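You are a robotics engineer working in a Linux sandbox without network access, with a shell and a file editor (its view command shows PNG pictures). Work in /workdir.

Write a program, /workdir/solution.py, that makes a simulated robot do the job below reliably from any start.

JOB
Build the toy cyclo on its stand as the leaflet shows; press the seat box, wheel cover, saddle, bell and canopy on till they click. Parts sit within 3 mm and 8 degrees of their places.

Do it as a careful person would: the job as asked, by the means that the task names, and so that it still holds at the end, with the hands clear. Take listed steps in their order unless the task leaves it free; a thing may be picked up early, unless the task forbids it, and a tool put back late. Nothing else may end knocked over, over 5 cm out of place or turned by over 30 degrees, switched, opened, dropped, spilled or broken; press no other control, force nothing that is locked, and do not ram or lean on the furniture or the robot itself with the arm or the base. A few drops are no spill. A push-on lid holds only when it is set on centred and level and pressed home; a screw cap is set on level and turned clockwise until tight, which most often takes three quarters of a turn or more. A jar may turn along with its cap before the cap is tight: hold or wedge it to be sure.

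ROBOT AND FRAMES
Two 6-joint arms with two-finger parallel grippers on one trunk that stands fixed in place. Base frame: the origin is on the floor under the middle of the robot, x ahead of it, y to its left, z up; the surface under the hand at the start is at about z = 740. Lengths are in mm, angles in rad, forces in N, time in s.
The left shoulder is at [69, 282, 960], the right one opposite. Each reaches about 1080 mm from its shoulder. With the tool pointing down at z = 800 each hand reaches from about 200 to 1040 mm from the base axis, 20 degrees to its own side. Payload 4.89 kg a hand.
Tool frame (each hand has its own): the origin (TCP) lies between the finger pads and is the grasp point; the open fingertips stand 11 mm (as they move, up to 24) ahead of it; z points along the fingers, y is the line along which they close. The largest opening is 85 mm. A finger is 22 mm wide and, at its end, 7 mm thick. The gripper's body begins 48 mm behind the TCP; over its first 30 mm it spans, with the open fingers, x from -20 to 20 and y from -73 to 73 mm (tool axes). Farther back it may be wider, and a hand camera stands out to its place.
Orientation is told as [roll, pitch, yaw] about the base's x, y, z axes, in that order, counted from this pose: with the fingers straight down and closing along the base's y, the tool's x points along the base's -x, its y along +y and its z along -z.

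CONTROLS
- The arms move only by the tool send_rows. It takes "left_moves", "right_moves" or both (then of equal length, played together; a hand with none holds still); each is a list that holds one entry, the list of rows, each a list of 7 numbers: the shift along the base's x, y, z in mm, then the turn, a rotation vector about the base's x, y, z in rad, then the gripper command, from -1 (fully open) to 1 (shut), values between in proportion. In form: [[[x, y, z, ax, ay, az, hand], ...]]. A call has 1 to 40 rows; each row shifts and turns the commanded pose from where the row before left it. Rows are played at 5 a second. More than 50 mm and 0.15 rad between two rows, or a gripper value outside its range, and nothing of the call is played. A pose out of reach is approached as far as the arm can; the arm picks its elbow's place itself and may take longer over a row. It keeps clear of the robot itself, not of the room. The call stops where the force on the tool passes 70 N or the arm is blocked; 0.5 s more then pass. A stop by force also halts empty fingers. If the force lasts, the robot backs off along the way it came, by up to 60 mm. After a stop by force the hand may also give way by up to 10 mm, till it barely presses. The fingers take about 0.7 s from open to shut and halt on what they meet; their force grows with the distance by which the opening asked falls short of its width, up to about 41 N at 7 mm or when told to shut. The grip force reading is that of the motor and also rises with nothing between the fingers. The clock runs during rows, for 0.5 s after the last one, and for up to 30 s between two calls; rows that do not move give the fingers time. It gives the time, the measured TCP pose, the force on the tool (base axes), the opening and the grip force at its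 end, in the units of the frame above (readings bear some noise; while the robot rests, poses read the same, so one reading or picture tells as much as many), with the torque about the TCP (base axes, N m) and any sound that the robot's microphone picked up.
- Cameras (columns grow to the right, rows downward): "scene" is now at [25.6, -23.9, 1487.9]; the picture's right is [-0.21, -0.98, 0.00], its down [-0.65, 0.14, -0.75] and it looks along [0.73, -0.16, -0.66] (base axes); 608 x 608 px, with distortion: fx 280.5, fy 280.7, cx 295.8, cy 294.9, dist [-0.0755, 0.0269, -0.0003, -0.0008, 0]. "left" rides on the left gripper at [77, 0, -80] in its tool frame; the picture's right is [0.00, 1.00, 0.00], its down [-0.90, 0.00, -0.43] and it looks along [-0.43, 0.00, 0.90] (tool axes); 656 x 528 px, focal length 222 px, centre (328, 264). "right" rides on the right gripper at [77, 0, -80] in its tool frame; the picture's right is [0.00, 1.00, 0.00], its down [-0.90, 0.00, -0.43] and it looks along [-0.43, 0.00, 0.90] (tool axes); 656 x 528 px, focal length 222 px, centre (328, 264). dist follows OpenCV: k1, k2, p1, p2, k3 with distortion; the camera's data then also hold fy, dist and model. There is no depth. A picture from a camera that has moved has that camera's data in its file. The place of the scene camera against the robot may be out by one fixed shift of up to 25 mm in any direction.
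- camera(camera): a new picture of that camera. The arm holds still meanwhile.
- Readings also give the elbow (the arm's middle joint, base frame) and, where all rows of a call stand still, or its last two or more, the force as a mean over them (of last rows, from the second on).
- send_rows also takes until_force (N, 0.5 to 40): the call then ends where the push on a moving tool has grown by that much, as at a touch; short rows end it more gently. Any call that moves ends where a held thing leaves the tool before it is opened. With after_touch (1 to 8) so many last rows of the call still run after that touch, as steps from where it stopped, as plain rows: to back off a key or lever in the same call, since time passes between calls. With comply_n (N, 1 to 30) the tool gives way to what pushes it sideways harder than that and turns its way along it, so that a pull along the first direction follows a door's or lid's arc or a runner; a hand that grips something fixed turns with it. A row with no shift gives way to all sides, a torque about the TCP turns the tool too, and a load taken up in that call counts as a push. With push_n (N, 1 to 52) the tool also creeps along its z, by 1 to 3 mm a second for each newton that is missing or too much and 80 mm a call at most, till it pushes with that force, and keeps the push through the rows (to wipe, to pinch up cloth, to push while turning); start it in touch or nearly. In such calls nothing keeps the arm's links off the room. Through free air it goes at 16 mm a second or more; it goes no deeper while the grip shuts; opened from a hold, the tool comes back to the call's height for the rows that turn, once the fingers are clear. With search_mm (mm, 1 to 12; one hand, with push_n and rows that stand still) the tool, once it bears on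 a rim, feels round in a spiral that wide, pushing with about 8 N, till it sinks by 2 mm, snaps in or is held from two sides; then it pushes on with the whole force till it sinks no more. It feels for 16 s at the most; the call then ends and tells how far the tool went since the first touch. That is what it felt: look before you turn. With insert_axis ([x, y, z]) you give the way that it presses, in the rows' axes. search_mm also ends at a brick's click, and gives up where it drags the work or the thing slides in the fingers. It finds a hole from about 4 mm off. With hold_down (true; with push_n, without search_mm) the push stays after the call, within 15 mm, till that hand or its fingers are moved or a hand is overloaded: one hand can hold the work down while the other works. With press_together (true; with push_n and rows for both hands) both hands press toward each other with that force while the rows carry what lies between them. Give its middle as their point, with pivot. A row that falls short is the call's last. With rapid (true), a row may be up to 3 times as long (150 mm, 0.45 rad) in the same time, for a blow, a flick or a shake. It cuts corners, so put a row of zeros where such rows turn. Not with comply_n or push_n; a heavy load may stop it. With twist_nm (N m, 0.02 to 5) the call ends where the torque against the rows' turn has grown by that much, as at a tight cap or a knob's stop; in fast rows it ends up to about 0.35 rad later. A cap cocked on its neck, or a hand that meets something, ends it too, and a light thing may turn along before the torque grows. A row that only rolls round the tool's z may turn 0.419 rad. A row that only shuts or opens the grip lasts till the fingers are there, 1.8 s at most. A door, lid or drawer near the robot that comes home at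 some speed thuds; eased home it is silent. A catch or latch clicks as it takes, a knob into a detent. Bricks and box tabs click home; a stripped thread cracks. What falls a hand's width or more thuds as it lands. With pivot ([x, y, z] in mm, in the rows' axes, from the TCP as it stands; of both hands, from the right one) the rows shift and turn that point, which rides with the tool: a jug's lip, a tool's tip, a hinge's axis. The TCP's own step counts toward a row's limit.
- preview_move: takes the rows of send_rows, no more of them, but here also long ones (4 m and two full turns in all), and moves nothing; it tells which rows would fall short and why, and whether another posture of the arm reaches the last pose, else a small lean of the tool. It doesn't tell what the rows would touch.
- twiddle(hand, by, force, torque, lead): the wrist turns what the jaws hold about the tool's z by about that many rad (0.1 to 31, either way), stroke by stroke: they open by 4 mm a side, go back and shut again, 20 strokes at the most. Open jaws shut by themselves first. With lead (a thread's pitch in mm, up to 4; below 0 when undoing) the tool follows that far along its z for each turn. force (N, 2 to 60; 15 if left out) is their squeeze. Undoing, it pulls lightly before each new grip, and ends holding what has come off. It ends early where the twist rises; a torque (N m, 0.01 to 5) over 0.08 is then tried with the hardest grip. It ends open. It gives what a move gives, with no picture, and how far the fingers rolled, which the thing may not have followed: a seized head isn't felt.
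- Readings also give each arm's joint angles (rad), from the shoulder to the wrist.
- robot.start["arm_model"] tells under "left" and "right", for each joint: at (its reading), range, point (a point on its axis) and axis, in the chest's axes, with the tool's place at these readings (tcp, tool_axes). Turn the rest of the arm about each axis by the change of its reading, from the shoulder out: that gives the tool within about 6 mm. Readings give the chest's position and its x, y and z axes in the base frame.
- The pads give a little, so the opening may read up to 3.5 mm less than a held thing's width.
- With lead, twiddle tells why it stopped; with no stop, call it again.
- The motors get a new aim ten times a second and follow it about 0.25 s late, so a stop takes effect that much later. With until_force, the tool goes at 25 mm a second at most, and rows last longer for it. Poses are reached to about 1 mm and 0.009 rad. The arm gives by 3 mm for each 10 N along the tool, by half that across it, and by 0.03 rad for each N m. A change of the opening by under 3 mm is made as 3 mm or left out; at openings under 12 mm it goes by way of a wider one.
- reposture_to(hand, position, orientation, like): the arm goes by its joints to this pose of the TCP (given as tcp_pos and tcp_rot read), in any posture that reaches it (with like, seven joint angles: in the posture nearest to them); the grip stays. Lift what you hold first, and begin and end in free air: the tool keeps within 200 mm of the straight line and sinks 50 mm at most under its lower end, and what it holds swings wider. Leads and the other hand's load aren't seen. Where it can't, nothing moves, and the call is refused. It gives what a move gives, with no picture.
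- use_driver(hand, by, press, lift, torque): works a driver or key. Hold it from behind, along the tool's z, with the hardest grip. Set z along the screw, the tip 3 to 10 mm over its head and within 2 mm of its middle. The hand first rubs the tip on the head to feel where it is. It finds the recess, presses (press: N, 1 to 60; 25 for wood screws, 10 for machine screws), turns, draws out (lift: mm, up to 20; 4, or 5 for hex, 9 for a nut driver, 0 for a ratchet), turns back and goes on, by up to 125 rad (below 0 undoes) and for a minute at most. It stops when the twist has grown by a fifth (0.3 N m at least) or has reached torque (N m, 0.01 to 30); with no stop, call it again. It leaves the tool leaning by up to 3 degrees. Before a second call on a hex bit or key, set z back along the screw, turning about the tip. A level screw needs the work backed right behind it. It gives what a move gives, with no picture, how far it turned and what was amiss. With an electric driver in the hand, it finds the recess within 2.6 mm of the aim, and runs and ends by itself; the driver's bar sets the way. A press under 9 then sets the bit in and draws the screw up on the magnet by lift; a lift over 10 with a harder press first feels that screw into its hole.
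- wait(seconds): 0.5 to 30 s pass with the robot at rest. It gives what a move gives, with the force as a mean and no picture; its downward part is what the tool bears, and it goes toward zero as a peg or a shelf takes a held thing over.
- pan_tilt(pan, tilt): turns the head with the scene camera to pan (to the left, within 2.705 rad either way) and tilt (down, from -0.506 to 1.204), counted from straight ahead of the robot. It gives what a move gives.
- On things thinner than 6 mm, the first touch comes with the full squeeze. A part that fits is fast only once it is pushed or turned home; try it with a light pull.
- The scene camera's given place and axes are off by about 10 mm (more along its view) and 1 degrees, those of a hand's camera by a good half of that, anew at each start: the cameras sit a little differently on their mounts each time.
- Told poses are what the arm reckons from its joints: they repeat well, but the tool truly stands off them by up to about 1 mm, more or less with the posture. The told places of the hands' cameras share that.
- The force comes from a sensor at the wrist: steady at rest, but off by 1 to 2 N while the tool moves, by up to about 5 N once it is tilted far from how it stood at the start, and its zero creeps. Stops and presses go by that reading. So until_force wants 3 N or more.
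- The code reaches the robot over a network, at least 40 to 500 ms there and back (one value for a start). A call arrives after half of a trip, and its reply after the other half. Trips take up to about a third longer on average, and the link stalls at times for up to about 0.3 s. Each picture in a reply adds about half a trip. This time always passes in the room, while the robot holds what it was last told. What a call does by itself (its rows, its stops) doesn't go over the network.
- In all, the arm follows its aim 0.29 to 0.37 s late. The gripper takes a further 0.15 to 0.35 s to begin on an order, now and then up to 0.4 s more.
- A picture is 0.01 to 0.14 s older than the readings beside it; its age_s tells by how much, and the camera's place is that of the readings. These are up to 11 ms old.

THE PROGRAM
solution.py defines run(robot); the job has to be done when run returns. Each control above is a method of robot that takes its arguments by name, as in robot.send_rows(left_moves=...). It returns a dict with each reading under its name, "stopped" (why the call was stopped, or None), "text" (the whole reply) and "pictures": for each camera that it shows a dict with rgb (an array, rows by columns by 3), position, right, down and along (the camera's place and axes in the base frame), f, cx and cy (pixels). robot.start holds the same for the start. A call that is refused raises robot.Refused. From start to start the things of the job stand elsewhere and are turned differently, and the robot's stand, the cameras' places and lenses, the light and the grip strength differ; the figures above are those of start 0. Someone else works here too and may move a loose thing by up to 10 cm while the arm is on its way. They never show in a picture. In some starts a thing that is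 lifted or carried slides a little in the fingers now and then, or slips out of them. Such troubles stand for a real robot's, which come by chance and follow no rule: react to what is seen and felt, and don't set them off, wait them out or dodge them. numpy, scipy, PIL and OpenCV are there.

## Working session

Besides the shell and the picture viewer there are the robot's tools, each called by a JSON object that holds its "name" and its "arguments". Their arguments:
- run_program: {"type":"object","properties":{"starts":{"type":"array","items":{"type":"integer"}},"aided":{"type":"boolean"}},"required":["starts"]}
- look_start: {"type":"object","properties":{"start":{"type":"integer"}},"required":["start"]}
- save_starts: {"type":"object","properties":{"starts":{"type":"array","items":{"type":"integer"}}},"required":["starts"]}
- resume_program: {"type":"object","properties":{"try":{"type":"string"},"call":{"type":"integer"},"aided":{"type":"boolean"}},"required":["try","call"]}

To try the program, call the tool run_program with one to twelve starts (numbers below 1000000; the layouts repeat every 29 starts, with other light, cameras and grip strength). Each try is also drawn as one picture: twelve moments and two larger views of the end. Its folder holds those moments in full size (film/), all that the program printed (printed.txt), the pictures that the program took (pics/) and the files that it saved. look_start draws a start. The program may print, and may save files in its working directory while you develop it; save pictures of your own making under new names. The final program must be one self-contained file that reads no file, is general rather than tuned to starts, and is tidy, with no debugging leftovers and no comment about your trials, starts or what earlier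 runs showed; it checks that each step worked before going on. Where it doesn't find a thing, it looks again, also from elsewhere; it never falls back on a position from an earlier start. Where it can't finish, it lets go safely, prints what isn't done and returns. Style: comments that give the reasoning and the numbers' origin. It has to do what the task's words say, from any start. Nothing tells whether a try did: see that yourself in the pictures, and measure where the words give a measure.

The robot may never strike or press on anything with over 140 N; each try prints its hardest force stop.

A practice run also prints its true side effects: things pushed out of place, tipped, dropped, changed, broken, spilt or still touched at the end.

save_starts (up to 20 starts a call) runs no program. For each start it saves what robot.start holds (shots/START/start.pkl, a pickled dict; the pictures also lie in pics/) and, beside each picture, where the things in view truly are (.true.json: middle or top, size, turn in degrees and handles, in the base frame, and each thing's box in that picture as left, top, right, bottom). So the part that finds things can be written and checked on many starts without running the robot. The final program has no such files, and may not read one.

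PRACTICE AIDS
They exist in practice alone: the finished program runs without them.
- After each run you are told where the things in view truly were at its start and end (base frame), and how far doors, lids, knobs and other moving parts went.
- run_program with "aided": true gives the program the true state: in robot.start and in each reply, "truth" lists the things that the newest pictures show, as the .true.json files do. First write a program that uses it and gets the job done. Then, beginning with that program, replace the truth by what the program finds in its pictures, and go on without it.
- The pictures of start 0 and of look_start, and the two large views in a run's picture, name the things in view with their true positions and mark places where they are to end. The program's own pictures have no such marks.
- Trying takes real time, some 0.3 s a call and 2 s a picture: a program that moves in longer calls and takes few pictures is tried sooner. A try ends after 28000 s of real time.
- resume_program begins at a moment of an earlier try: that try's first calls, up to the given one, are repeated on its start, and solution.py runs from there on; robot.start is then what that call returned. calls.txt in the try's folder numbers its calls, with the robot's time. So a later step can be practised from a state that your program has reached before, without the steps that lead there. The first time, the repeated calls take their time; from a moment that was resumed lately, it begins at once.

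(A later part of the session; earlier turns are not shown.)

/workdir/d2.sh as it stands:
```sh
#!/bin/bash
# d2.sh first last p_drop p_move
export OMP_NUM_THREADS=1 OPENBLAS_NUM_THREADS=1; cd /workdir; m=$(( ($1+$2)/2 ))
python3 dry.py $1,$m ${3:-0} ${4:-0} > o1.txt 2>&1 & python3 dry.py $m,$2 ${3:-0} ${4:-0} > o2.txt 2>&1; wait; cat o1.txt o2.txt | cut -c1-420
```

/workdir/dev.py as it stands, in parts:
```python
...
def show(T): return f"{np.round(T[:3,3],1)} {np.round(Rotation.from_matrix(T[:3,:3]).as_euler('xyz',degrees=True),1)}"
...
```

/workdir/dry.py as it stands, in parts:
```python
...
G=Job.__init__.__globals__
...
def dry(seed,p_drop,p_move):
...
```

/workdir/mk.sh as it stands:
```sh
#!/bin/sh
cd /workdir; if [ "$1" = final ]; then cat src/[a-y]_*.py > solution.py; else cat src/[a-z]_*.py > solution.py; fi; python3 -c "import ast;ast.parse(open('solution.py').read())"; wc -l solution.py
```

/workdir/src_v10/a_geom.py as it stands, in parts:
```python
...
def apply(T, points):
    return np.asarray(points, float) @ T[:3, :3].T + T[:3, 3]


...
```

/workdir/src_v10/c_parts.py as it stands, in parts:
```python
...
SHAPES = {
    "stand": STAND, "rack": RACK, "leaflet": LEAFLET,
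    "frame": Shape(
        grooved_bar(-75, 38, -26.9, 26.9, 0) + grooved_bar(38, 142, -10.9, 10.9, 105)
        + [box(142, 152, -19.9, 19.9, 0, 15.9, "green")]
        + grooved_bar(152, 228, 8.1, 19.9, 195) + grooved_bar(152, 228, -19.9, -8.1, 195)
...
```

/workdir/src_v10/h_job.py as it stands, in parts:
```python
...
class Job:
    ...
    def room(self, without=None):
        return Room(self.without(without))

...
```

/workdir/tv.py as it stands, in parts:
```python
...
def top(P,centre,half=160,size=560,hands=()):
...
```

```bash
cd /workdir; cut -c1-230 runs/049_start120/printed.txt | head -16; cp -r src src_v10; ./mk.sh; ./d2.sh 0 40 0.12 0.1 2>&1 | tail -44 | cut -c1-260
```

```text
[370] bell: right via [ 526.3 -343.5  753.2] [-131.7   52.3  174.8] w=17.9 open 38/38 tilt 30/36 cost 4.2 at [ 507. -175.] (9.2s)
   [392] find bell (3 views, 3t, 3s) area 0.68 edges 0.76/90 [ 518.9 -351.6  748.9] [-90.   60.  -63.5] mid [ 526. -348.  749.] {'centre': [525.0, -348.0, 749.0], 'yaw': -155.0, 'tilt': 90}
   [399] find bell (3 views, 3t, 3s) area 0.76 edges 0.83/144 [ 528.1 -354.7  749.2] [-90.   60.   24.9] mid [ 525. -347.  749.] {'centre': [525.0, -348.0, 749.0], 'yaw': -155.0, 'tilt': 90}
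BELL 399 {'name': 'bell', 'centre': [525.0, -348.0, 749.0], 'size': [18.0, 18.0, 16.0], 'yaw': -155.0, 'tilt': 90, 'foot_top_z': [738.0, 760.0]}
[399] bell: right via [ 529.1 -399.1  741.4] [  0.   9. -45.] w=17.9 open 38/38 tilt 30/51 cost 6.0 at [ 521. -340.] (0.2s)
   [421] find bell (3 views, 3t, 3s) area 0.73 edges 0.65/104 [ 530.  -398.4  756.5] [180.   -0.  -42.3] mid [ 530. -398.  748.] {'centre': [530.0, -399.0, 748.0], 'yaw': -60.0, 'tilt': 180}
   [428] find bell (3 views, 3t, 3s) area 0.83 edges 0.73/190 [ 529.6 -398.3  756.5] [180.   -0.  -15.6] mid [ 530. -398.  748.] {'centre': [530.0, -399.0, 748.0], 'yaw': -60.0, 'tilt': 180}
BELL 428 {'name': 'bell', 'centre': [530.0, -399.0, 748.0], 'size': [18.0, 18.0, 16.0], 'yaw': -60.0, 'tilt': 180, 'foot_top_z': [740.0, 756.0]}
   [435] find seat pad (3 views, 3t, 3s) area 0.95 edges 0.84/188 [466.6 -60.2 758.4] [-178.4   -1.4 -136.2] mid [467. -61. 750.] {'centre': [467.0, -61.0, 748.0], 'yaw': 134.0, 'tilt': 180}
   [442] find seat pad (3 views, 3t, 3s) area 0.89 edges 0.82/336 [466.5 -60.7 757.2] [ 179.9    0.1 -135.8] mid [467. -61. 749.] {'centre': [467.0, -61.0, 748.0], 'yaw': 134.0, 'tilt': 180}
[442] seat pad: left via [488.4 -50.  764.8] [  0. -90.   0.] w=49.6 open 70/70 tilt 60/30 cost 7.0 at [467. -61.] (5.2s)
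   [467] find seat pad (3 views, 3t, 3s) area 0.96 edges 0.91/181 [488.8 -50.  765.4] [179.9  88.9   0.3] mid [480. -50. 765.] {'centre': [480.0, -50.0, 765.0], 'yaw': 90.0, 'tilt': 90}
   [474] find seat pad (3 views, 3t, 3s) area 0.95 edges 0.74/323 [488.2 -50.  765.6] [ 90.5  -0.5 -90.1] mid [480. -50. 766.] {'centre': [480.0, -50.0, 765.0], 'yaw': 90.0, 'tilt': 90}
[474] seat pad: right via [480. -50. 740.] [   0.    0. -135.] w=49.6 open 70/70 tilt 53/38 cost 6.3 at [488. -50.] (0.9s)
[490] seat pad: right FINAL w=49.6 open 70/64 tilt 0/0 cost 1.4 at [480. -50.] (0.4s)
[508] handlebar: right FINAL w=19.8 open 40/40 tilt 0/0 cost 2.1 at [ 835. -316.] (0.2s)
2293 solution.py
0 ok 31s drops 5   
1 ok 10s drops 2  {'reach right backrest j2'} 
2 ok 12s drops 2   
3 ok 9s drops 1   
4 ok 10s drops 2   
5 ok 15s drops 3   
6 ok 9s drops 4   
7 ok 11s drops 4  {'few inspect', 'reach right bell j2'} 
8 ok 35s drops 4  {'reach right seat pad j2'} 
9 ok 25s drops 2   
10 ok 8s drops 0   
11 ok 16s drops 5  {'reach left single wheel j2', 'reach right handlebar j2'} 
12 ok 12s drops 2   
13 ok 12s drops 3   
14 ok 48s drops 5  {'reach right seat pad j2'} 
15 ok 22s drops 3   
16 BAD 27s drops 1 {'frame: no free way for the right arm': 21, 'gave up on the frame': 1}  frame rv13 !no free way for th frame rv14 frame rv15
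17 ok 21s drops 5   
18 ok 18s drops 6   
19 ok 12s drops 2   
20 ok 11s drops 1   
21 ok 16s drops 4   
22 ok 33s drops 5   
23 ok 22s drops 5   
24 ok 10s drops 2   
25 ok 25s drops 6   
26 ok 18s drops 2   
27 ok 8s drops 1   
28 ok 10s drops 4   
29 ok 18s drops 3   
30 ok 18s drops 6   
31 ok 18s drops 5   
32 ok 14s drops 6   
33 ok 9s drops 1   
34 ok 12s drops 2   
35 ok 14s drops 3   
36 ok 9s drops 0  {'few inspect'} 
37 BAD 100s drops 3 {'canopy: no grasp reaches the canopy': 14, 'gave up on the canopy': 1}  !no grasp reaches t
38 ok 14s drops 1   
39 ok 9s drops 1   
```

```bash
cd /workdir; cat dry.py; cat t39.py
```

```text
# dry.py seeds [p_drop] [p_move]: the whole job on a kinematic stand-in, without vision
import cov, dev, sys, traceback
from cov import *
G=Job.__init__.__globals__
class Bot:
    class Refused(Exception): pass
    def __init__(s): s.start=dict(START); s.n=0
_cur={}
def send(arm, rows, **o):
    j=_cur['j']; j.calls+=1; g=j.g; l=j.load if j.load and j.load.arm is arm else None
    rows=np.array(rows,float); assert len(rows)<=40
    k=int(g.integers(len(rows))) if l and 'push_n' not in o and 'until_force' not in o and len(rows)>8 and g.uniform()<j.p_drop and j.drops<6 else None
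    for i,r in enumerate(rows):
        assert norm(r[:3])<50 and norm(r[3:])<0.15,r
        arm.tool=pose(arm.tool[:3,3]+r[:3],rot(r[3:])@arm.tool[:3,:3])
        if norm(r)>0:
            if arm.joints(arm.tool,0.075) is None: j.notes.add(f'reach {arm.side} {j.doing} ' + ('none' if (q:=arm.joints(arm.tool,9)) is None else 'j%d'%np.argmax(np.maximum(arm.limits[:,0]-q,q-arm.limits[:,1]))))
            if 'until_force' not in o and not l and j.doing!='survey':
                free=min(Room(j.poses).clearance(hand_solids(round(arm.opening)),arm.tool)) if i%3==0 and arm.tool[2,3]<960 and j.check else 9
                if free<-1 and arm.opening>1: j.notes.add(f'hit {arm.side} {j.doing} {free:.0f}')
        if i==k:
            j.drops+=1; j.world[l.name]=fall(j,l.name,apply(l.pose,SHAPES[l.name].middle)); arm.opening=0; j.gone=True; raise Trouble('left the tool')
    want=(1-arm.grip)*FULL_OPENING/2
    arm.opening=max(want,j.width) if j.gripper is arm and not j.gone else want
    if 'push_n' in o and o['push_n']>=16 and not o.get('hold_down') and j.doing not in j.clicked and 'snap' not in j.sounds: j.sounds.append('snap')
    return o.get('until_force')==3 and not l
def settle(n,T):
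    rest=max(resting_poses(n),key=lambda r:max(r[2,:3]@(T@q)[2,:3] for q in SAME_AFTER[n]))
    if max(rest[2,:3]@(T@q)[2,:3] for q in SAME_AFTER[n])>0.99 or n in IN_RACK: return T
    if T[2,2]>0.3: rest=resting_poses(n)[0]
    U=pose(axes=swing_onto(T[:3,:3]@rest[2,:3],Z)@T[:3,:3]); U=shifted(U,apply(T,SHAPES[n].middle)-apply(U,SHAPES[n].middle))
    return shifted(U,(740-apply(U,SHAPES[n].corners)[:,2].min())*Z)
def fall(j,m,c0,same=None):
    g=j.g; known=j.without(m); rests=resting_poses(m)
    if m=='single wheel': rests=rests[1:]
    rests=[r for r in rests if apply(r,SHAPES[m].corners)[:,2].max()<740+125]
    for k in range(2000):
        T=E((0,0,0),(0,0,g.uniform(0,360)))@(rests[0 if g.uniform()<0.4 else g.integers(len(rests))] if same is None else on_table(m,same))
        c=c0+g.normal(0,35+k/10,3); U=shifted(T,c*(1,1,0)); pts=apply(U,SHAPES[m].points)
        if min(clearance(SHAPES[n].solids,V,pts) for n,V in known.items())>(0.05 if same is None else 8) and pts[:,0].max()<apply(known['leaflet'],SHAPES['leaflet'].corners)[:,0].min() and c[0]>known['stand'][0,3]-330: return U
Arm.send=send; Arm.look=lambda a: None
class Full(dict):
    def __missing__(s,k): x=Support(); x.borders=x.matched=100; return x
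G['fit']=lambda v,p,f,r=0:(p,Full())
class Dry(Job):
    def take_stock(j):
        j.doing='survey'; j.survey((0,0)); middle=apply(j.poses["stand"],SHAPES["stand"].middle)
        for arm in j.arms[::-1]:
            j.park(j.other(arm))
            for yaw in (1.5,-1.5):
                if not j.look_at(arm,middle,130,yaw): j.notes.add('no look')
    def advance(j,name): j.doing=name; return Job.advance(j,name)
    def plan(j,name,aside): h=Job.plan(j,name,aside); j.log.append(f"{name[:6]} {h.arm.side[0]}{'F' if h.final else 'R' if h.grasp.rough else 'v'}{h.cost:.0f}"); return h
    def review(j,view,name):
        if name not in IN_RACK and j.g.uniform()<j.p_move:
            j.world[name]=fall(j,name,apply(j.poses[name],SHAPES[name].middle),j.poses[name]); j.lose(name,False); raise Trouble('moved')
    def grasp(j,name,hop,T): j.gripper,j.width,j.gone=hop.arm,hop.grasp.width,False; Job.grasp(j,name,hop,T)
    def let_go(j,stop): j.world[j.load.name]=settle(j.load.name,stop.part); j.gripper=None; Job.let_go(j,stop)
    def measure_grip(j): return np.eye(4)
    def check_seat(j,view,name): pass
    def seek_at(j,name,point,fallen):
        if len(j.look_round(np.r_[point[:2],760],190,(1.4,0,-1.4)))<2: j.notes.add(f'few looks {point.round()}')
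        j.poses[name]=j.world.get(name,j.first[name]); j.lost.pop(name,None); return True
    def inspect(j):
        if len(j.look_round(apply(j.place("frame"),(70,0,60)),150,(0,3)))<2: j.notes.add('few inspect')
        j.doubtful=False
def dry(seed,p_drop,p_move):
    l=layout(seed); j=_cur['j']=Dry(Bot()); j.poses,j.table=l.poses,l.table; j.first=dict(l.poses)
    j.g=np.random.default_rng(seed); j.p_drop,j.p_move,j.calls,j.drops,j.notes,j.world,j.gripper,j.gone,j.log,j.check=p_drop,p_move,0,0,set(),{},None,False,[],False
    said=[]; G['print']=lambda s:(said.append(str(s)),j.log.append('!'+str(s).split(': ')[-1][:18]))
    t=time.time()
    try: j.build()
    except Trouble as e: said.append(str(e))
    j.withdraw(); del G['print']
    odd={s:said.count(s) for s in said if 'moved' not in s and 'left the tool' not in s}
    print(seed,'BAD' if j.undone() else 'ok',f'{time.time()-t:.0f}s drops {j.drops}',odd or '',j.notes or '',' '.join(list(dict.fromkeys(j.log[-14:]))) if j.undone() else '',flush=True)
    return j
if __name__=='__main__':
    seeds=eval(sys.argv[1]); seeds=range(*seeds) if type(seeds) is tuple else seeds
    for s in seeds: dry(s,*(map(float,sys.argv[2:4]) if len(sys.argv)>2 else (0,0)))
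from dry import *
def why(room, arm, goal, other, load=None):
    hand = hand_solids(round(arm.opening)); beside = cKDTree(other.skeleton(other.tool))
    def rep(T):
        if arm.spine(T) is None: return f'{T[:3,3].round()} nospine'
        return f"{T[:3,3].round()} z{T[:3,2].round(2)} clr {np.round(room.clearance(hand,T))} load {load and np.round(room.clearance(load[0].solids,T@load[1]))} room {room.has_room_for(arm,T)} other {beside.query(arm.skeleton(T))[0].min():.0f} q {arm.joints(T,9)} ok {arm.joints(T,0.03) is not None}"
    for nm,P in (('start',arm.tool),('goal',goal)):
        for up in (0,40,100,180): sys.stdout.write(f'  {nm} +{up} {rep(shifted(P,up*Z))}\n')
_travel=Job.travel; seen=[0]
def tr(j,arm,goal):
    try: return _travel(j,arm,goal)
    except Trouble as e:
        if 'free way' in str(e) and seen[0]<int(os.environ.get('K',2)):
            seen[0]+=1; l=j.load if j.load and j.load.arm is arm else None
            sys.stdout.write(f'{j.doing} {arm.side} {[f.name for f in traceback.extract_stack()[-5:-1]]} wall {j.room().wall:.0f} {j.log[-4:]}\n'); why(j.room(l and l.name),arm,goal,j.other(arm),l and (SHAPES[l.name],l.grip))
        raise
Job.travel=tr
for s in map(int,sys.argv[1].split(',')): seen[0]=0; dry(s,*map(float,sys.argv[2:4]))
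```

```bash
cd /workdir; (K=2 python3 t39.py 16 0.12 0.1 2>&1 | cut -c1-260) ; cat > t47.py <<'EOF'
from dry import *
from tv import top
G['ATTEMPTS']=8
j=dry(int(sys.argv[1]),0.12,0.1); name=sys.argv[2]
T=j.world[name]; print(show(T), apply(T,SHAPES[name].middle), j.room().wall)
P=dict(j.poses); P[name]=T
pickle.dump((P,j.table,j.placed),open('stuck.pkl','wb'))
cv2.imwrite('v/a.png',top(P,apply(T,SHAPES[name].middle),250,800))
EOF
rm -f v/a.png; python3 t47.py 37 canopy
```

```text
frame right ['advance', 'advance', 'carry', 'approach'] wall 1026 ['!moved', 'frame rv8', 'frame rv7', 'frame rv8']
  start +0 [723.  14. 950.] z[ 0.  0. -1.] clr [-13. 195.] load None room True other 482 q [0.41 0.77 0.99 1.76 1.57 1.81] ok True
  start +40 [723.  14. 990.] z[ 0.  0. -1.] clr [ -5. 235.] load None room True other 482 q [0.41 0.75 0.91 1.67 1.57 1.81] ok True
  start +100 [ 723.   14. 1050.] z[ 0.  0. -1.] clr [ 14. 295.] load None room True other 482 q [0.41 0.75 0.77 1.52 1.57 1.81] ok True
  start +180 [ 723.   14. 1130.] z[ 0.  0. -1.] clr [ 30. 375.] load None room True other 484 q [0.41 0.81 0.45 1.26 1.57 1.81] ok True
  goal +0 [ 740.  -35. 1028.] z[-0.5   0.5  -0.71] clr [ 10. 270.] load None room True other 548 q [0.16 1.01 0.41 0.88 0.96 0.77] ok True
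  goal +40 [ 740.  -35. 1068.] z[-0.5   0.5  -0.71] clr [ 11. 310.] load None room True other 551 q [0.16 1.1  0.12 0.69 0.96 0.77] ok False
  goal +100 [ 740.  -35. 1128.] nospine
  goal +180 [ 740.  -35. 1208.] nospine
frame right ['advance', 'advance', 'carry', 'approach'] wall 1026 ['frame rv7', 'frame rv8', '!no free way for th', 'frame rv8']
  start +0 [723.  14. 950.] z[ 0.  0. -1.] clr [-13. 195.] load None room True other 482 q [0.41 0.77 0.99 1.76 1.57 1.81] ok True
  start +40 [723.  14. 990.] z[ 0.  0. -1.] clr [ -5. 235.] load None room True other 482 q [0.41 0.75 0.91 1.67 1.57 1.81] ok True
  start +100 [ 723.   14. 1050.] z[ 0.  0. -1.] clr [ 14. 295.] load None room True other 482 q [0.41 0.75 0.77 1.52 1.57 1.81] ok True
  start +180 [ 723.   14. 1130.] z[ 0.  0. -1.] clr [ 30. 375.] load None room True other 484 q [0.41 0.81 0.45 1.26 1.57 1.81] ok True
  goal +0 [ 740.  -35. 1028.] z[-0.5   0.5  -0.71] clr [ 10. 270.] load None room True other 548 q [ 0.16  1.01  0.41  0.88  0.96 -2.37] ok True
  goal +40 [ 740.  -35. 1068.] z[-0.5   0.5  -0.71] clr [ 11. 310.] load None room True other 551 q [ 0.16  1.1   0.12  0.69  0.96 -2.37] ok False
  goal +100 [ 740.  -35. 1128.] nospine
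  goal +180 [ 740.  -35. 1208.] nospine
16 BAD 29s drops 1 {'frame: no free way for the right arm': 21, 'gave up on the frame': 1}  frame rv13 !no free way for th frame rv14 frame rv15
37 BAD 33s drops 3 {'canopy: no grasp reaches the canopy': 3, 'gave up on the canopy': 1}  footre rF1 !left the tool footre rF2 saddle rv7 saddle rF1 seat p rF3 handle rF2 bell rF2 backre rF1 canopy lv4 !moved !no grasp reaches t
[951.5   9.7 740. ] [   0.     0.  -158.8] [951.5    9.75 749.55] 1206.0893620739973
```

View /workdir/v/a.png

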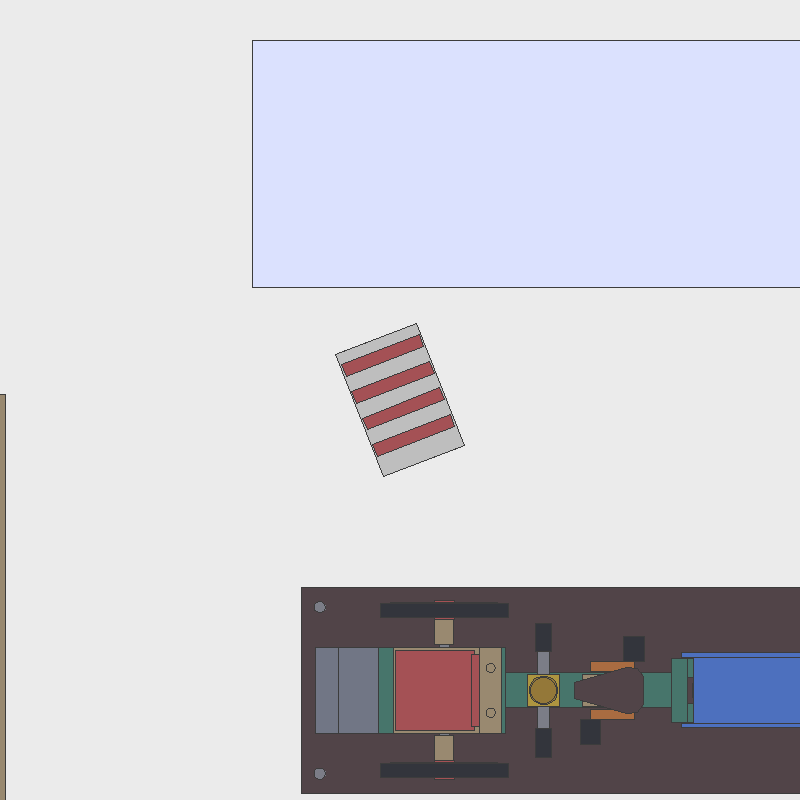

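```bash
cd /workdir && ls && wc -l src/*.py && cat mk.sh && df -h . | tail -1
```

```text
ba.py
ba2.py
ba3.py
chk.py
col.py
cov.py
cov_d0.txt
cov_d1.txt
cov_n0.txt
cov_n1.txt
d2.sh
dev.py
dry.py
e1.py
e2.py
ed1.py
ed2.py
ed3.py
ex.py
ex0.py
fit8.pkl
layouts.pkl
lib0.py
lib1.py
lk.py
lp.py
lv.py
mk.sh
models.py
mont.py
o1.txt
o2.txt
p.out
p1.py
p2.py
p3.py
p4.py
p5.py
pics
poses29.pkl
poses32.pkl
poses34.pkl
poses36.pkl
poses37.pkl
poses40.pkl
poses42.pkl
poses45.pkl
poses51.pkl
poses52.pkl
r1.py
r2.py
r3.py
r4.py
r5.py
res.py
runs
sb.py
shots
solution.py
src
src_old
src_v1
src_v10
src_v2
src_v3
src_v4
src_v5
src_v6
src_v7
src_v8
src_v9
st.pkl
st2.pkl
start0
stuck.pkl
sv.py
sv2.py
t1.py
t10.py
t11.py
t12.py
t13.py
t14.py
t15.py
t16.py
t17.py
t18.py
t19.py
t2.py
t20.py
t21.py
t22.py
t23.py
t24.py
t25.py
t26.py
t27.py
t28.py
t29.py
t3.py
t30.py
t31.py
t32.py
t33.py
t34.py
t35.py
t36.py
t37.py
t38.py
t39.py
t4.py
t40.py
t41.py
t42.py
t43.py
t44.py
t45.py
t46.py
t47.py
t5.py
t6.py
t7.py
t8.py
t9.py
tab.py
tv.py
v
   232 src/a_geom.py
    14 src/b_paint.py
   160 src/c_parts.py
   228 src/d_vision.py
   313 src/e_find.py
   177 src/f_arm.py
   259 src/g_plan.py
   791 src/h_job.py
   119 src/z_dev.py
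  2293 total
#!/bin/sh
cd /workdir; if [ "$1" = final ]; then cat src/[a-y]_*.py > solution.py; else cat src/[a-z]_*.py > solution.py; fi; python3 -c "import ast;ast.parse(open('solution.py').read())"; wc -l solution.py
/dev/vda        252G  3.5G   78G   5% /
```

```bash
cd /workdir && cat src/a_geom.py src/b_paint.py src/c_parts.py
```

```text
import functools
import itertools
import re
from typing import NamedTuple

import cv2
import numpy as np
from scipy.spatial import ConvexHull, cKDTree
from scipy.spatial.transform import Rotation

# ----------------------------------------------------------------------------
# Poses: 4 x 4 matrices, mm and rad
# ----------------------------------------------------------------------------

X, Y, Z = np.eye(3)
TOOL_DOWN = np.diag([-1.0, 1.0, -1.0])  # the tool's axes at roll = pitch = yaw = 0
DEG = np.pi / 180


def rot(vector):
    return cv2.Rodrigues(np.asarray(vector, float))[0]


def rotvec(matrix):
    return Rotation.from_matrix(matrix[:3, :3]).as_rotvec()


def swing_onto(a, b):
    """The shortest turn that lays direction a onto b."""
    return Rotation.align_vectors([b], [a])[0].as_matrix()


def pose(position=(0, 0, 0), axes=np.eye(3)):
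    T = np.eye(4)
    T[:3, :3], T[:3, 3] = axes, position
    return T


def inv(T):
    return pose(-T[:3, :3].T @ T[:3, 3], T[:3, :3].T)


def apply(T, points):
    return np.asarray(points, float) @ T[:3, :3].T + T[:3, 3]


def shifted(T, by):
    return pose(T[:3, 3] + by, T[:3, :3])


def turned(T, vector, about):
    R = rot(vector)
    return pose(about + R @ (T[:3, 3] - about), R @ T[:3, :3])


def between(A, B, share):
    turn = rotvec(B[:3, :3] @ A[:3, :3].T)
    return pose(A[:3, 3] + share * (B[:3, 3] - A[:3, 3]), rot(share * turn) @ A[:3, :3])


def gap(A, B):
    """Distance and angle between two poses."""
    return norm(A[:3, 3] - B[:3, 3]), norm(rotvec(A[:3, :3] @ B[:3, :3].T))


def norm(v):
    return np.linalg.norm(v, axis=-1)


def unit(v):
    return v / np.maximum(norm(v), 1e-9)[..., None]


def dot(a, b):
    return (a * b).sum(-1)


# ----------------------------------------------------------------------------
# Shapes: unions of convex solids
# ----------------------------------------------------------------------------

class Solid:
    """The convex body between two polygons with equally many corners."""

    def __init__(self, ring_a, ring_b, paint, bevel=0.5):
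        a, b = np.array(ring_a, float), np.array(ring_b, float)
        n = len(a)
        self.corners = np.vstack([a, b])
        self.middle = self.corners.mean(0)
        self.low, self.high = self.corners.min(0), self.corners.max(0)
        self.paint, self.bevel = paint, bevel
        i = np.arange(n)
        j = (i + 1) % n
        caps = [np.cross(r - r.mean(0), r[j] - r.mean(0)).sum(0) for r in (a, b)]
        normals = unit(np.vstack([np.cross(b[j] - a[i], b[i] - a[j]), caps]))
        on_face = np.vstack([a, a[:1], b[:1]])
        self.normals = normals * np.sign(dot(normals, on_face - self.middle))[:, None]
        self.offsets = dot(self.normals, on_face)
        self.faces = [[k, m, n + m, n + k] for k, m in zip(i, j)] + [list(i), list(n + i)]
        # Each edge: its two corners and its two faces.
        self.edges = np.vstack([np.c_[i, j, i, 0 * i + n], np.c_[n + i, n + j, i, 0 * i + n + 1],
                                np.c_[j, n + j, i, j]])

    def depth(self, points):
        """About the distance of points from the solid; below 0 inside."""
        return (self.normals @ points.T - self.offsets[:, None]).max(0)


def prism(outline, axis, start, end, paint, bevel=0.5):
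    """An outline, given in the two other axes, drawn out along axis 0, 1 or 2."""
    outline = np.array(outline, float)
    return Solid(np.insert(outline, axis, start, 1), np.insert(outline, axis, end, 1), paint, bevel)


def box(x0, x1, y0, y1, z0, z1, paint, bevel=0.5):
    return prism([(x0, y0), (x1, y0), (x1, y1), (x0, y1)], 2, z0, z1, paint, bevel)


def circle(u, v, radius, sides):
    angle = (np.arange(sides) + 0.5) * 2 * np.pi / sides
    return np.c_[u + radius * np.cos(angle), v + radius * np.sin(angle)]


def rod(axis, u, v, radius, start, end, paint, bevel=0.4, sides=16):
    return prism(circle(u, v, radius, sides), axis, start, end, paint, bevel)


class Shape:
    """Solids with sample points along their edges and over their skin."""

    def __init__(self, solids, step=1.5):
        self.solids = solids
        self.corners = np.vstack([s.corners for s in solids])
        self.low, self.high = self.corners.min(0), self.corners.max(0)
        self.middle = (self.low + self.high) / 2
        self.radius = norm(self.corners - self.middle).max()
        self.weight_at = np.average([s.middle for s in solids], 0, [ConvexHull(s.corners).volume for s in solids])
        self.lows = np.array([s.low for s in solids])
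        self.highs = np.array([s.high for s in solids])
        self._sample_edges(step)
        self._sample_skin(2 * step)
        self.points = np.vstack([self.skin, self.edge_point[::2]])

    def depth(self, points):
        return np.min([s.depth(points) for s in self.solids], axis=0)

    def _sample_edges(self, step):
        rows, first = [], 0
        for s in self.solids:
            length = norm(s.corners[s.edges[:, 0]] - s.corners[s.edges[:, 1]])
            for (a, b, f, g), size in zip(s.edges, length):
                count = max(1, round(size / step))
                rows += [(first + a, first + b, (k + 0.5) / count, size / count, s.bevel,
                          *s.normals[f], *s.normals[g]) for k in range(count)]
            first += len(s.corners)
        rows = np.array(rows)
        a, b = self.corners[rows[:, 0].astype(int)], self.corners[rows[:, 1].astype(int)]
        points = a + rows[:, 2:3] * (b - a)
        keep = self.depth(points) > -0.05
        rows = rows[keep]
        self.edge_point, self.edge_way = points[keep], unit(b - a)[keep]
        self.edge_length, self.edge_bevel = rows[:, 3], rows[:, 4]
        self.edge_face_a, self.edge_face_b = rows[:, 5:8], rows[:, 8:11]

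    def _sample_skin(self, step):
        """Points spread evenly by area, without those buried in another solid."""
        rows = []
        for s in self.solids:
            face, tri = zip(*[(k, (f[0], f[m], f[m + 1]))
                              for k, f in enumerate(s.faces) for m in range(1, len(f) - 1)])
            a, b, c = s.corners[np.array(tri).T]
            area = np.cumsum(norm(np.cross(b - a, c - a)) / 2)
            count = max(6, round(area[-1] / step ** 2))
            k = np.arange(count) + 0.5
            pick = np.searchsorted(area, k / count * area[-1])
            u, v = k * 0.754878 % 1, k * 0.569840 % 1  # the R2 low-discrepancy sequence
            u, v = np.where(u + v > 1, 1 - u, u), np.where(u + v > 1, 1 - v, v)
            points = a[pick] + u[:, None] * (b - a)[pick] + v[:, None] * (c - a)[pick]
            rows.append(np.c_[points, s.normals[np.array(face)[pick]],
                              np.full(count, area[-1] / count), np.full(count, PAINT[s.paint])])
        rows = np.vstack(rows)
        rows = rows[self.depth(rows[:, :3] + 0.05 * rows[:, 3:6]) > 0]
        self.skin, self.skin_normal = rows[:, :3], rows[:, 3:6]
        self.skin_area, self.skin_paint = rows[:, 6], rows[:, 7].astype(int)


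def within(points, low, high):
    x, y, z = points.T
    return points[(x > low[0]) & (x < high[0]) & (y > low[1]) & (y < high[1]) & (z > low[2]) & (z < high[2])]


def clearance(solids, T, points, enough=30.0):
    """How far the points stay from the solids at pose T."""
    local, least = np.asfortranarray(apply(inv(T), points)), enough  # by columns, they are sifted much faster
    for s in solids:
        near = within(local, s.low - least, s.high + least)
        if len(near):
            least = min(least, s.depth(near).min())
    return least


def cast(eye, rays, bodies):
    """The first hit of unit rays on (shape, pose) bodies: distance, body, paint and normal."""
    count = len(rays)
    far, owner = np.full(count, np.inf), np.full(count, -1)
    paint, normal = np.full(count, PAINT["table"]), np.zeros((count, 3))
    for index, (shape, T) in enumerate(bodies):
        origin = apply(inv(T), eye)
        to_middle = shape.middle - origin
        local = rays @ T[:3, :3]
        near = np.flatnonzero(to_middle @ to_middle - (local @ to_middle) ** 2 < shape.radius ** 2)
        if not len(near):
            continue
        local = np.where(np.abs(local[near]) < 1e-9, 1e-9, local[near])
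        enter, leave = np.full((len(shape.solids), len(near)), 0.0), np.inf
        for axis in range(3):  # the solids' bounding boxes sort out most rays
            t0 = np.outer(shape.lows[:, axis] - origin[axis], 1 / local[:, axis])
            t1 = np.outer(shape.highs[:, axis] - origin[axis], 1 / local[:, axis])
            enter, leave = np.maximum(enter, np.minimum(t0, t1)), np.minimum(leave, np.maximum(t0, t1))
        for s, through in zip(shape.solids, enter <= leave):
            k = np.flatnonzero(through)
            if not len(k):
                continue
            slope = local[k] @ s.normals.T
            t = (s.offsets - s.normals @ origin) / np.where(np.abs(slope) < 1e-9, 1e-9, slope)
            entries = np.where(slope <= -1e-9, t, -np.inf)
            face, t_in = entries.argmax(1), entries.max(1)
            hit = (t_in > 0) & (t_in <= np.where(slope > -1e-9, t, np.inf).min(1)) & (t_in < far[near[k]])
            k = near[k[hit]]
            far[k], owner[k], paint[k] = t_in[hit], index, PAINT[s.paint]
            normal[k] = s.normals[face[hit]] @ T[:3, :3].T
    return far, owner, paint, normal


# How each paint differs from the table top in a picture: in log brightness, log red/green
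# and log green/blue (medians over the kit), and how far gloss spreads it toward plain grey.
PAINTS = {
    "table": (-0.08, 0.0, 0.0, 0.03), "green": (-0.73, -0.5, 0.09, 0.16), "blue": (-0.53, -0.38, -0.53, 0.13),
    "red": (-0.65, 0.7, -0.05, 0.24), "yellow": (-0.53, 0.15, 0.85, 0.18), "gold": (-0.69, 0.21, 0.74, 0.25),
    "orange": (-0.64, 0.45, 0.51, 0.14), "wood": (-0.41, 0.11, 0.2, 0.06), "brown": (-1.0, 0.17, -0.06, 0.11),
    "grey": (-0.5, -0.04, -0.12, 0.04), "black": (-1.3, -0.03, -0.12, 0.05), "cream": (-0.05, 0.0, 0.0, 0.03),
    "steel": (-0.45, -0.02, -0.08, 0.04), "paper": (0.15, -0.03, -0.12, 0.04), "hand": (-1.3, -0.03, -0.12, 0.05),
    "spokes": (-0.3, 0.0, 0.0, 0.03),
}
PAINT = {name: index for index, name in enumerate(PAINTS)}
TINTS, GLOSS = np.split(np.array(list(PAINTS.values())), [3], axis=1)


# ----------------------------------------------------------------------------
# The kit, as measured on the parts. Every part is drawn as it sits on the
# cyclo: x toward the rear, z up, its underside (or its axle) at z = 0.
# ----------------------------------------------------------------------------

TABLE_Z = 740.0
PEG_HEIGHT = 10.0


def peg(x, y, z, radius=3.0):
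    shaft, tip = circle(x, y, radius, 16), circle(x, y, radius - 1.2, 16)
    return [prism(shaft, 2, z, z + 7.9, "wood", 0),
            Solid(np.insert(shaft, 2, z + 7.9, 1), np.insert(tip, 2, z + 9.4, 1), "wood", 0)]


def square_peg(x, z):
    return [box(x - 3.8, x + 3.8, -3.8, 3.8, z, z + PEG_HEIGHT, "wood", 0.8)]


def grooved_bar(x0, x1, y0, y1, groove):
    return [box(x0, groove - 3.7, y0, y1, 0, 15.9, "green"),
            box(groove - 3.7, groove + 3.7, y0, y1, 0, 7.6, "green"),
            box(groove + 3.7, x1, y0, y1, 0, 15.9, "green")]


def wheel(y):
    return [rod(1, 0, 0, 39.9, y - 4.6, y + 4.6, "black", 1.5, 48),
            rod(1, 0, 0, 33.5, y - 4.65, y + 4.65, "spokes", 0, 32),
            rod(1, 0, 0, 6.5, y - 6, y + 6, "red")]


def arch(radius, start, corners):
    """The wheel cover's outline; its centre lies 5 mm below the cover's foot."""
    angle = np.linspace(start, np.pi - start, corners)
    return np.c_[radius * np.cos(angle), radius * np.sin(angle) - 5]


def mirrored(half):
    return half + [(x, -y) for x, y in half[::-1]]


def bell_ring(radius, z):
    return np.insert(circle(0, 0, radius, 24), 2, z, 1)


def leaflet_panel(y0, y1, up0, up1, lift, paint):
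    """A patch of the leaflet, which leans back by 30.4 degrees from its lower edge."""
    lean = pose(axes=rot(-30.4 * DEG * Y))
    corners = box(-3 if lift == 0 else 0, lift, y0, y1, up0, up1, paint).corners
    return Solid(apply(lean, corners[:4]), apply(lean, corners[4:]), paint, 0)


STAND = Shape(
    [box(-49.3, 294.4, -64.3, 64.3, 0, 12, "brown", 1.5), box(-6.6, 6.6, -21.8, 21.8, 12, 43.8, "wood", 0.8),
     box(165.3, 178.7, -8.7, 8.7, 12, 43.8, "wood", 0.8)] + peg(0, 0, 43.8, 4.7) + peg(172, 0, 43.8)
    + [rod(2, x, y, 3.5, 12, 12.8, "steel") for x in (-38, 283) for y in (-52, 52)], step=2.0)
RACK = Shape(
    [box(-20, 20, -115, 145, 0, 3.8, "wood")]
    + [box(x0, x1, y - half, y + half, z0, z1, "wood")
       for y, half in ((-85, 9), (-13, 4), (13, 4), (84, 5), (126, 5))
       for x0, x1, z0, z1 in ((-12, 12, 3.8, 42.6), (-12, -3.7, 42.6, 49.6), (3.7, 12, 42.6, 49.6))], step=2.0)
LEAFLET = Shape([leaflet_panel(-210, 210, 3, 303, 0, "paper"),
                 leaflet_panel(10, 193, 19, 88, 0.2, "brown")], step=5.0)

SHAPES = {
    "stand": STAND, "rack": RACK, "leaflet": LEAFLET,
    "frame": Shape(
        grooved_bar(-75, 38, -26.9, 26.9, 0) + grooved_bar(38, 142, -10.9, 10.9, 105)
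        + [box(142, 152, -19.9, 19.9, 0, 15.9, "green")]
        + grooved_bar(152, 228, 8.1, 19.9, 195) + grooved_bar(152, 228, -19.9, -8.1, 195)
        + square_peg(-57, 15.9) + square_peg(62, 15.9)
        + [s for x, y in ((-20, 0), (24, 14), (24, -14), (93, 0), (117, 0), (175, -14), (215, 14))
           for s in peg(x, y, 15.9)]),
    "single wheel": Shape(wheel(0) + [rod(1, 0, 0, 2.9, -20, 20, "steel")]),
    "pedal crank": Shape(
        [rod(1, 0, 0, 13.9, 12, 18, "orange", 0.5, 32), rod(1, 0, 0, 13.9, -18, -12, "orange", 0.5, 32),
         rod(1, 0, 0, 2.9, -12, 12, "steel"),
         box(8.2, 19.8, 18, 33.8, -2.7, 2.7, "black", 1), box(-19.8, -8.2, -33.8, -18, -2.7, 2.7, "black", 1)]),
    "front wheel pair": Shape(
        wheel(50) + wheel(-50) + [rod(1, 0, 0, 2.9, -28.5, 28.5, "steel"),
                                  rod(1, 0, 0, 5.9, 28.5, 44, "wood"), rod(1, 0, 0, 5.9, -44, -28.5, "wood")]),
    "wheel cover": Shape(
        [prism(arch(47.25, 0.106, 21), 1, 20.7, 23.4, "blue", 0),
         prism(arch(47.25, 0.106, 21), 1, -23.4, -20.7, "blue", 0),
         prism(arch(47.5, 0.59, 17), 1, -20.7, 20.7, "blue", 0),
         box(-30, 30, 7.5, 20.7, 0, 21.4, "blue"), box(-30, 30, -20.7, -7.5, 0, 21.4, "blue")]),
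    "seat box": Shape([box(-33.8, 33.8, -26.8, 26.8, 0, 27.8, "wood")] + square_peg(-8, 27.8)
                      + peg(27, 14, 27.8) + peg(27, -14, 27.8)),
    "footrest": Shape([box(-15.9, 15.9, -26.8, 26.8, 0, 15.9, "grey"),
                       prism([(-15.65, 15.9), (-8.95, 15.9), (-19.1, 39.6), (-23.8, 37.8)], 1, -26.8, 26.8, "grey")]),
    "saddle": Shape([box(-18.9, 18.9, -9.9, 9.9, 0, 13.8, "wood"), rod(2, 0, 0, 5, 13.8, 56.3, "wood", 0),
                     prism(mirrored([(-23.8, 5.2), (8.7, 14.6), (15.4, 13.9), (19.4, 8.8)]),
                           2, 56.3, 67.5, "brown", 1.5)]),
    "seat pad": Shape([box(-24.8, 24.8, -24.8, 24.8, 0, 16.9, "red", 1.5)]),
    "handlebar": Shape([box(-9.9, 9.9, -9.9, 9.9, 0, 79.9, "yellow", 1), rod(1, 0, 72, 4, -24, 24, "steel"),
                        rod(1, 0, 72, 5, 24, 42, "black"), rod(1, 0, 72, 5, -42, -24, "black")] + peg(0, 0, 79.9)),
    "bell": Shape([Solid(bell_ring(*a), bell_ring(*b), "gold", 0) for a, b in
                   itertools.pairwise([(9, 0), (9, 11.5), (8, 14.6), (4.5, 16.4)])], step=1.0),
    "backrest": Shape([box(-6.9, 6.9, -26.9, 26.9, 0, 79.8, "wood"), box(-11.8, -6.9, -22.7, 22.7, 22.3, 65, "red", 1.5)]
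                      + peg(0, 14, 79.8) + peg(0, -14, 79.8)),
    "canopy": Shape(
        [box(-41, 41, -27, 27, 16.3, 19, "cream"), box(-41, 41, 23.9, 26.9, 0, 16.3, "red"),
         box(-41, 41, -26.9, -23.9, 0, 16.3, "red"), box(-41, -38, -23.9, 23.9, 0, 16.3, "red"),
         box(27, 41, -23.9, 23.9, 0, 16.3, "cream")]
        + [box(x - 4, x + 4, -26, 26, 19, 19.1, "red", 0) for x in (-30, -12, 6, 24)]),
}

# Where the turning parts hang in their rack. Their axles come to rest turned by 15 degrees.
AXLE_AT_REST = rot(-15 * DEG * Y)
IN_RACK = {name: pose((0, y, 45.7), AXLE_AT_REST)
           for name, y in (("single wheel", 0), ("pedal crank", -85), ("front wheel pair", 105))}
SHAPES["loaded rack"] = Shape(RACK.solids + [Solid(*np.split(apply(T, s.corners), 2), s.paint, s.bevel)
                                             for name, T in IN_RACK.items() for s in SHAPES[name].solids], step=2.0)

# The turns that leave a part as it looks: so many about z, and any about a round part's axis.
SAME_AFTER = {name: [pose(axes=rot(2 * np.pi * k / count * Z)) for k in range(count)] for name, count in
              (dict.fromkeys(SHAPES, 1) | dict.fromkeys(["wheel cover", "handlebar", *IN_RACK], 2)
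               | {"seat pad": 4, "bell": 12}).items()}
ROUND = {"bell": Z, "single wheel": Y, "front wheel pair": Y}
ALIKE_ENDS = ("seat pad", "bell")  # only the peg's hole tells their underside from their top

# The leaflet's steps in order, with each part's place on the cyclo (origin: the frame's
# underside below the front axle). Within a step the leaflet leaves the order free.
PLACES = {
    "frame": (0, 0, 0),
    "front wheel pair": (0, 0, 10.5), "pedal crank": (105, 0, 10.5), "single wheel": (195, 0, 10.5),
    "seat box": (2, 0, 16), "wheel cover": (195, 0, 16),
    "footrest": (-57, 0, 16), "saddle": (105, 0, 16),
    "seat pad": (-6, 0, 44), "handlebar": (62, 0, 16),
    "bell": (62, 0, 96), "backrest": (29, 0, 44),
    "canopy": (-5, 0, 124),
}
SITS_ON = dict.fromkeys(PLACES, "frame") | {
    "frame": "stand", "seat pad": "seat box", "backrest": "seat box", "bell": "handlebar", "canopy": "backrest"}
CYCLO_ON_STAND = np.array([40, 0, 44])
# The parts that click, each with the point of its top that lies over its pegs.
CLICKING = {"seat box": (9.5, 0, 27.8), "wheel cover": (0, 0, 42.5), "saddle": (0, 0, 67.5),
            "bell": (0, 0, 16.4), "canopy": (34, 0, 19)}


def likeness(name, poses, T):
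    """The cosines of the angles between T and a part at these poses, after each of SAME_AFTER."""
    turns = np.array([T[:3, :3].T @ poses[..., :3, :3] @ same[:3, :3] for same in SAME_AFTER[name]])
    return turns @ ROUND[name] @ ROUND[name] if name in ROUND else (np.einsum("...ii", turns) - 1) / 2


def most_alike(name, T, U):
    """Of the poses in which a part looks as at T, the one that is turned most like U."""
    T = T @ SAME_AFTER[name][likeness(name, T, U).argmax()]
    if name in ROUND:
        return pose(T[:3, 3], swing_onto(U[:3, :3] @ ROUND[name], T[:3, :3] @ ROUND[name]) @ U[:3, :3])
    return T


def offset(name, T, U):
    """The distance between a part's middles at two poses, and the angle between them."""
    T, middle = most_alike(name, T, U), SHAPES[name].middle
    return norm(apply(T, middle) - apply(U, middle)), gap(T, U)[1]
```

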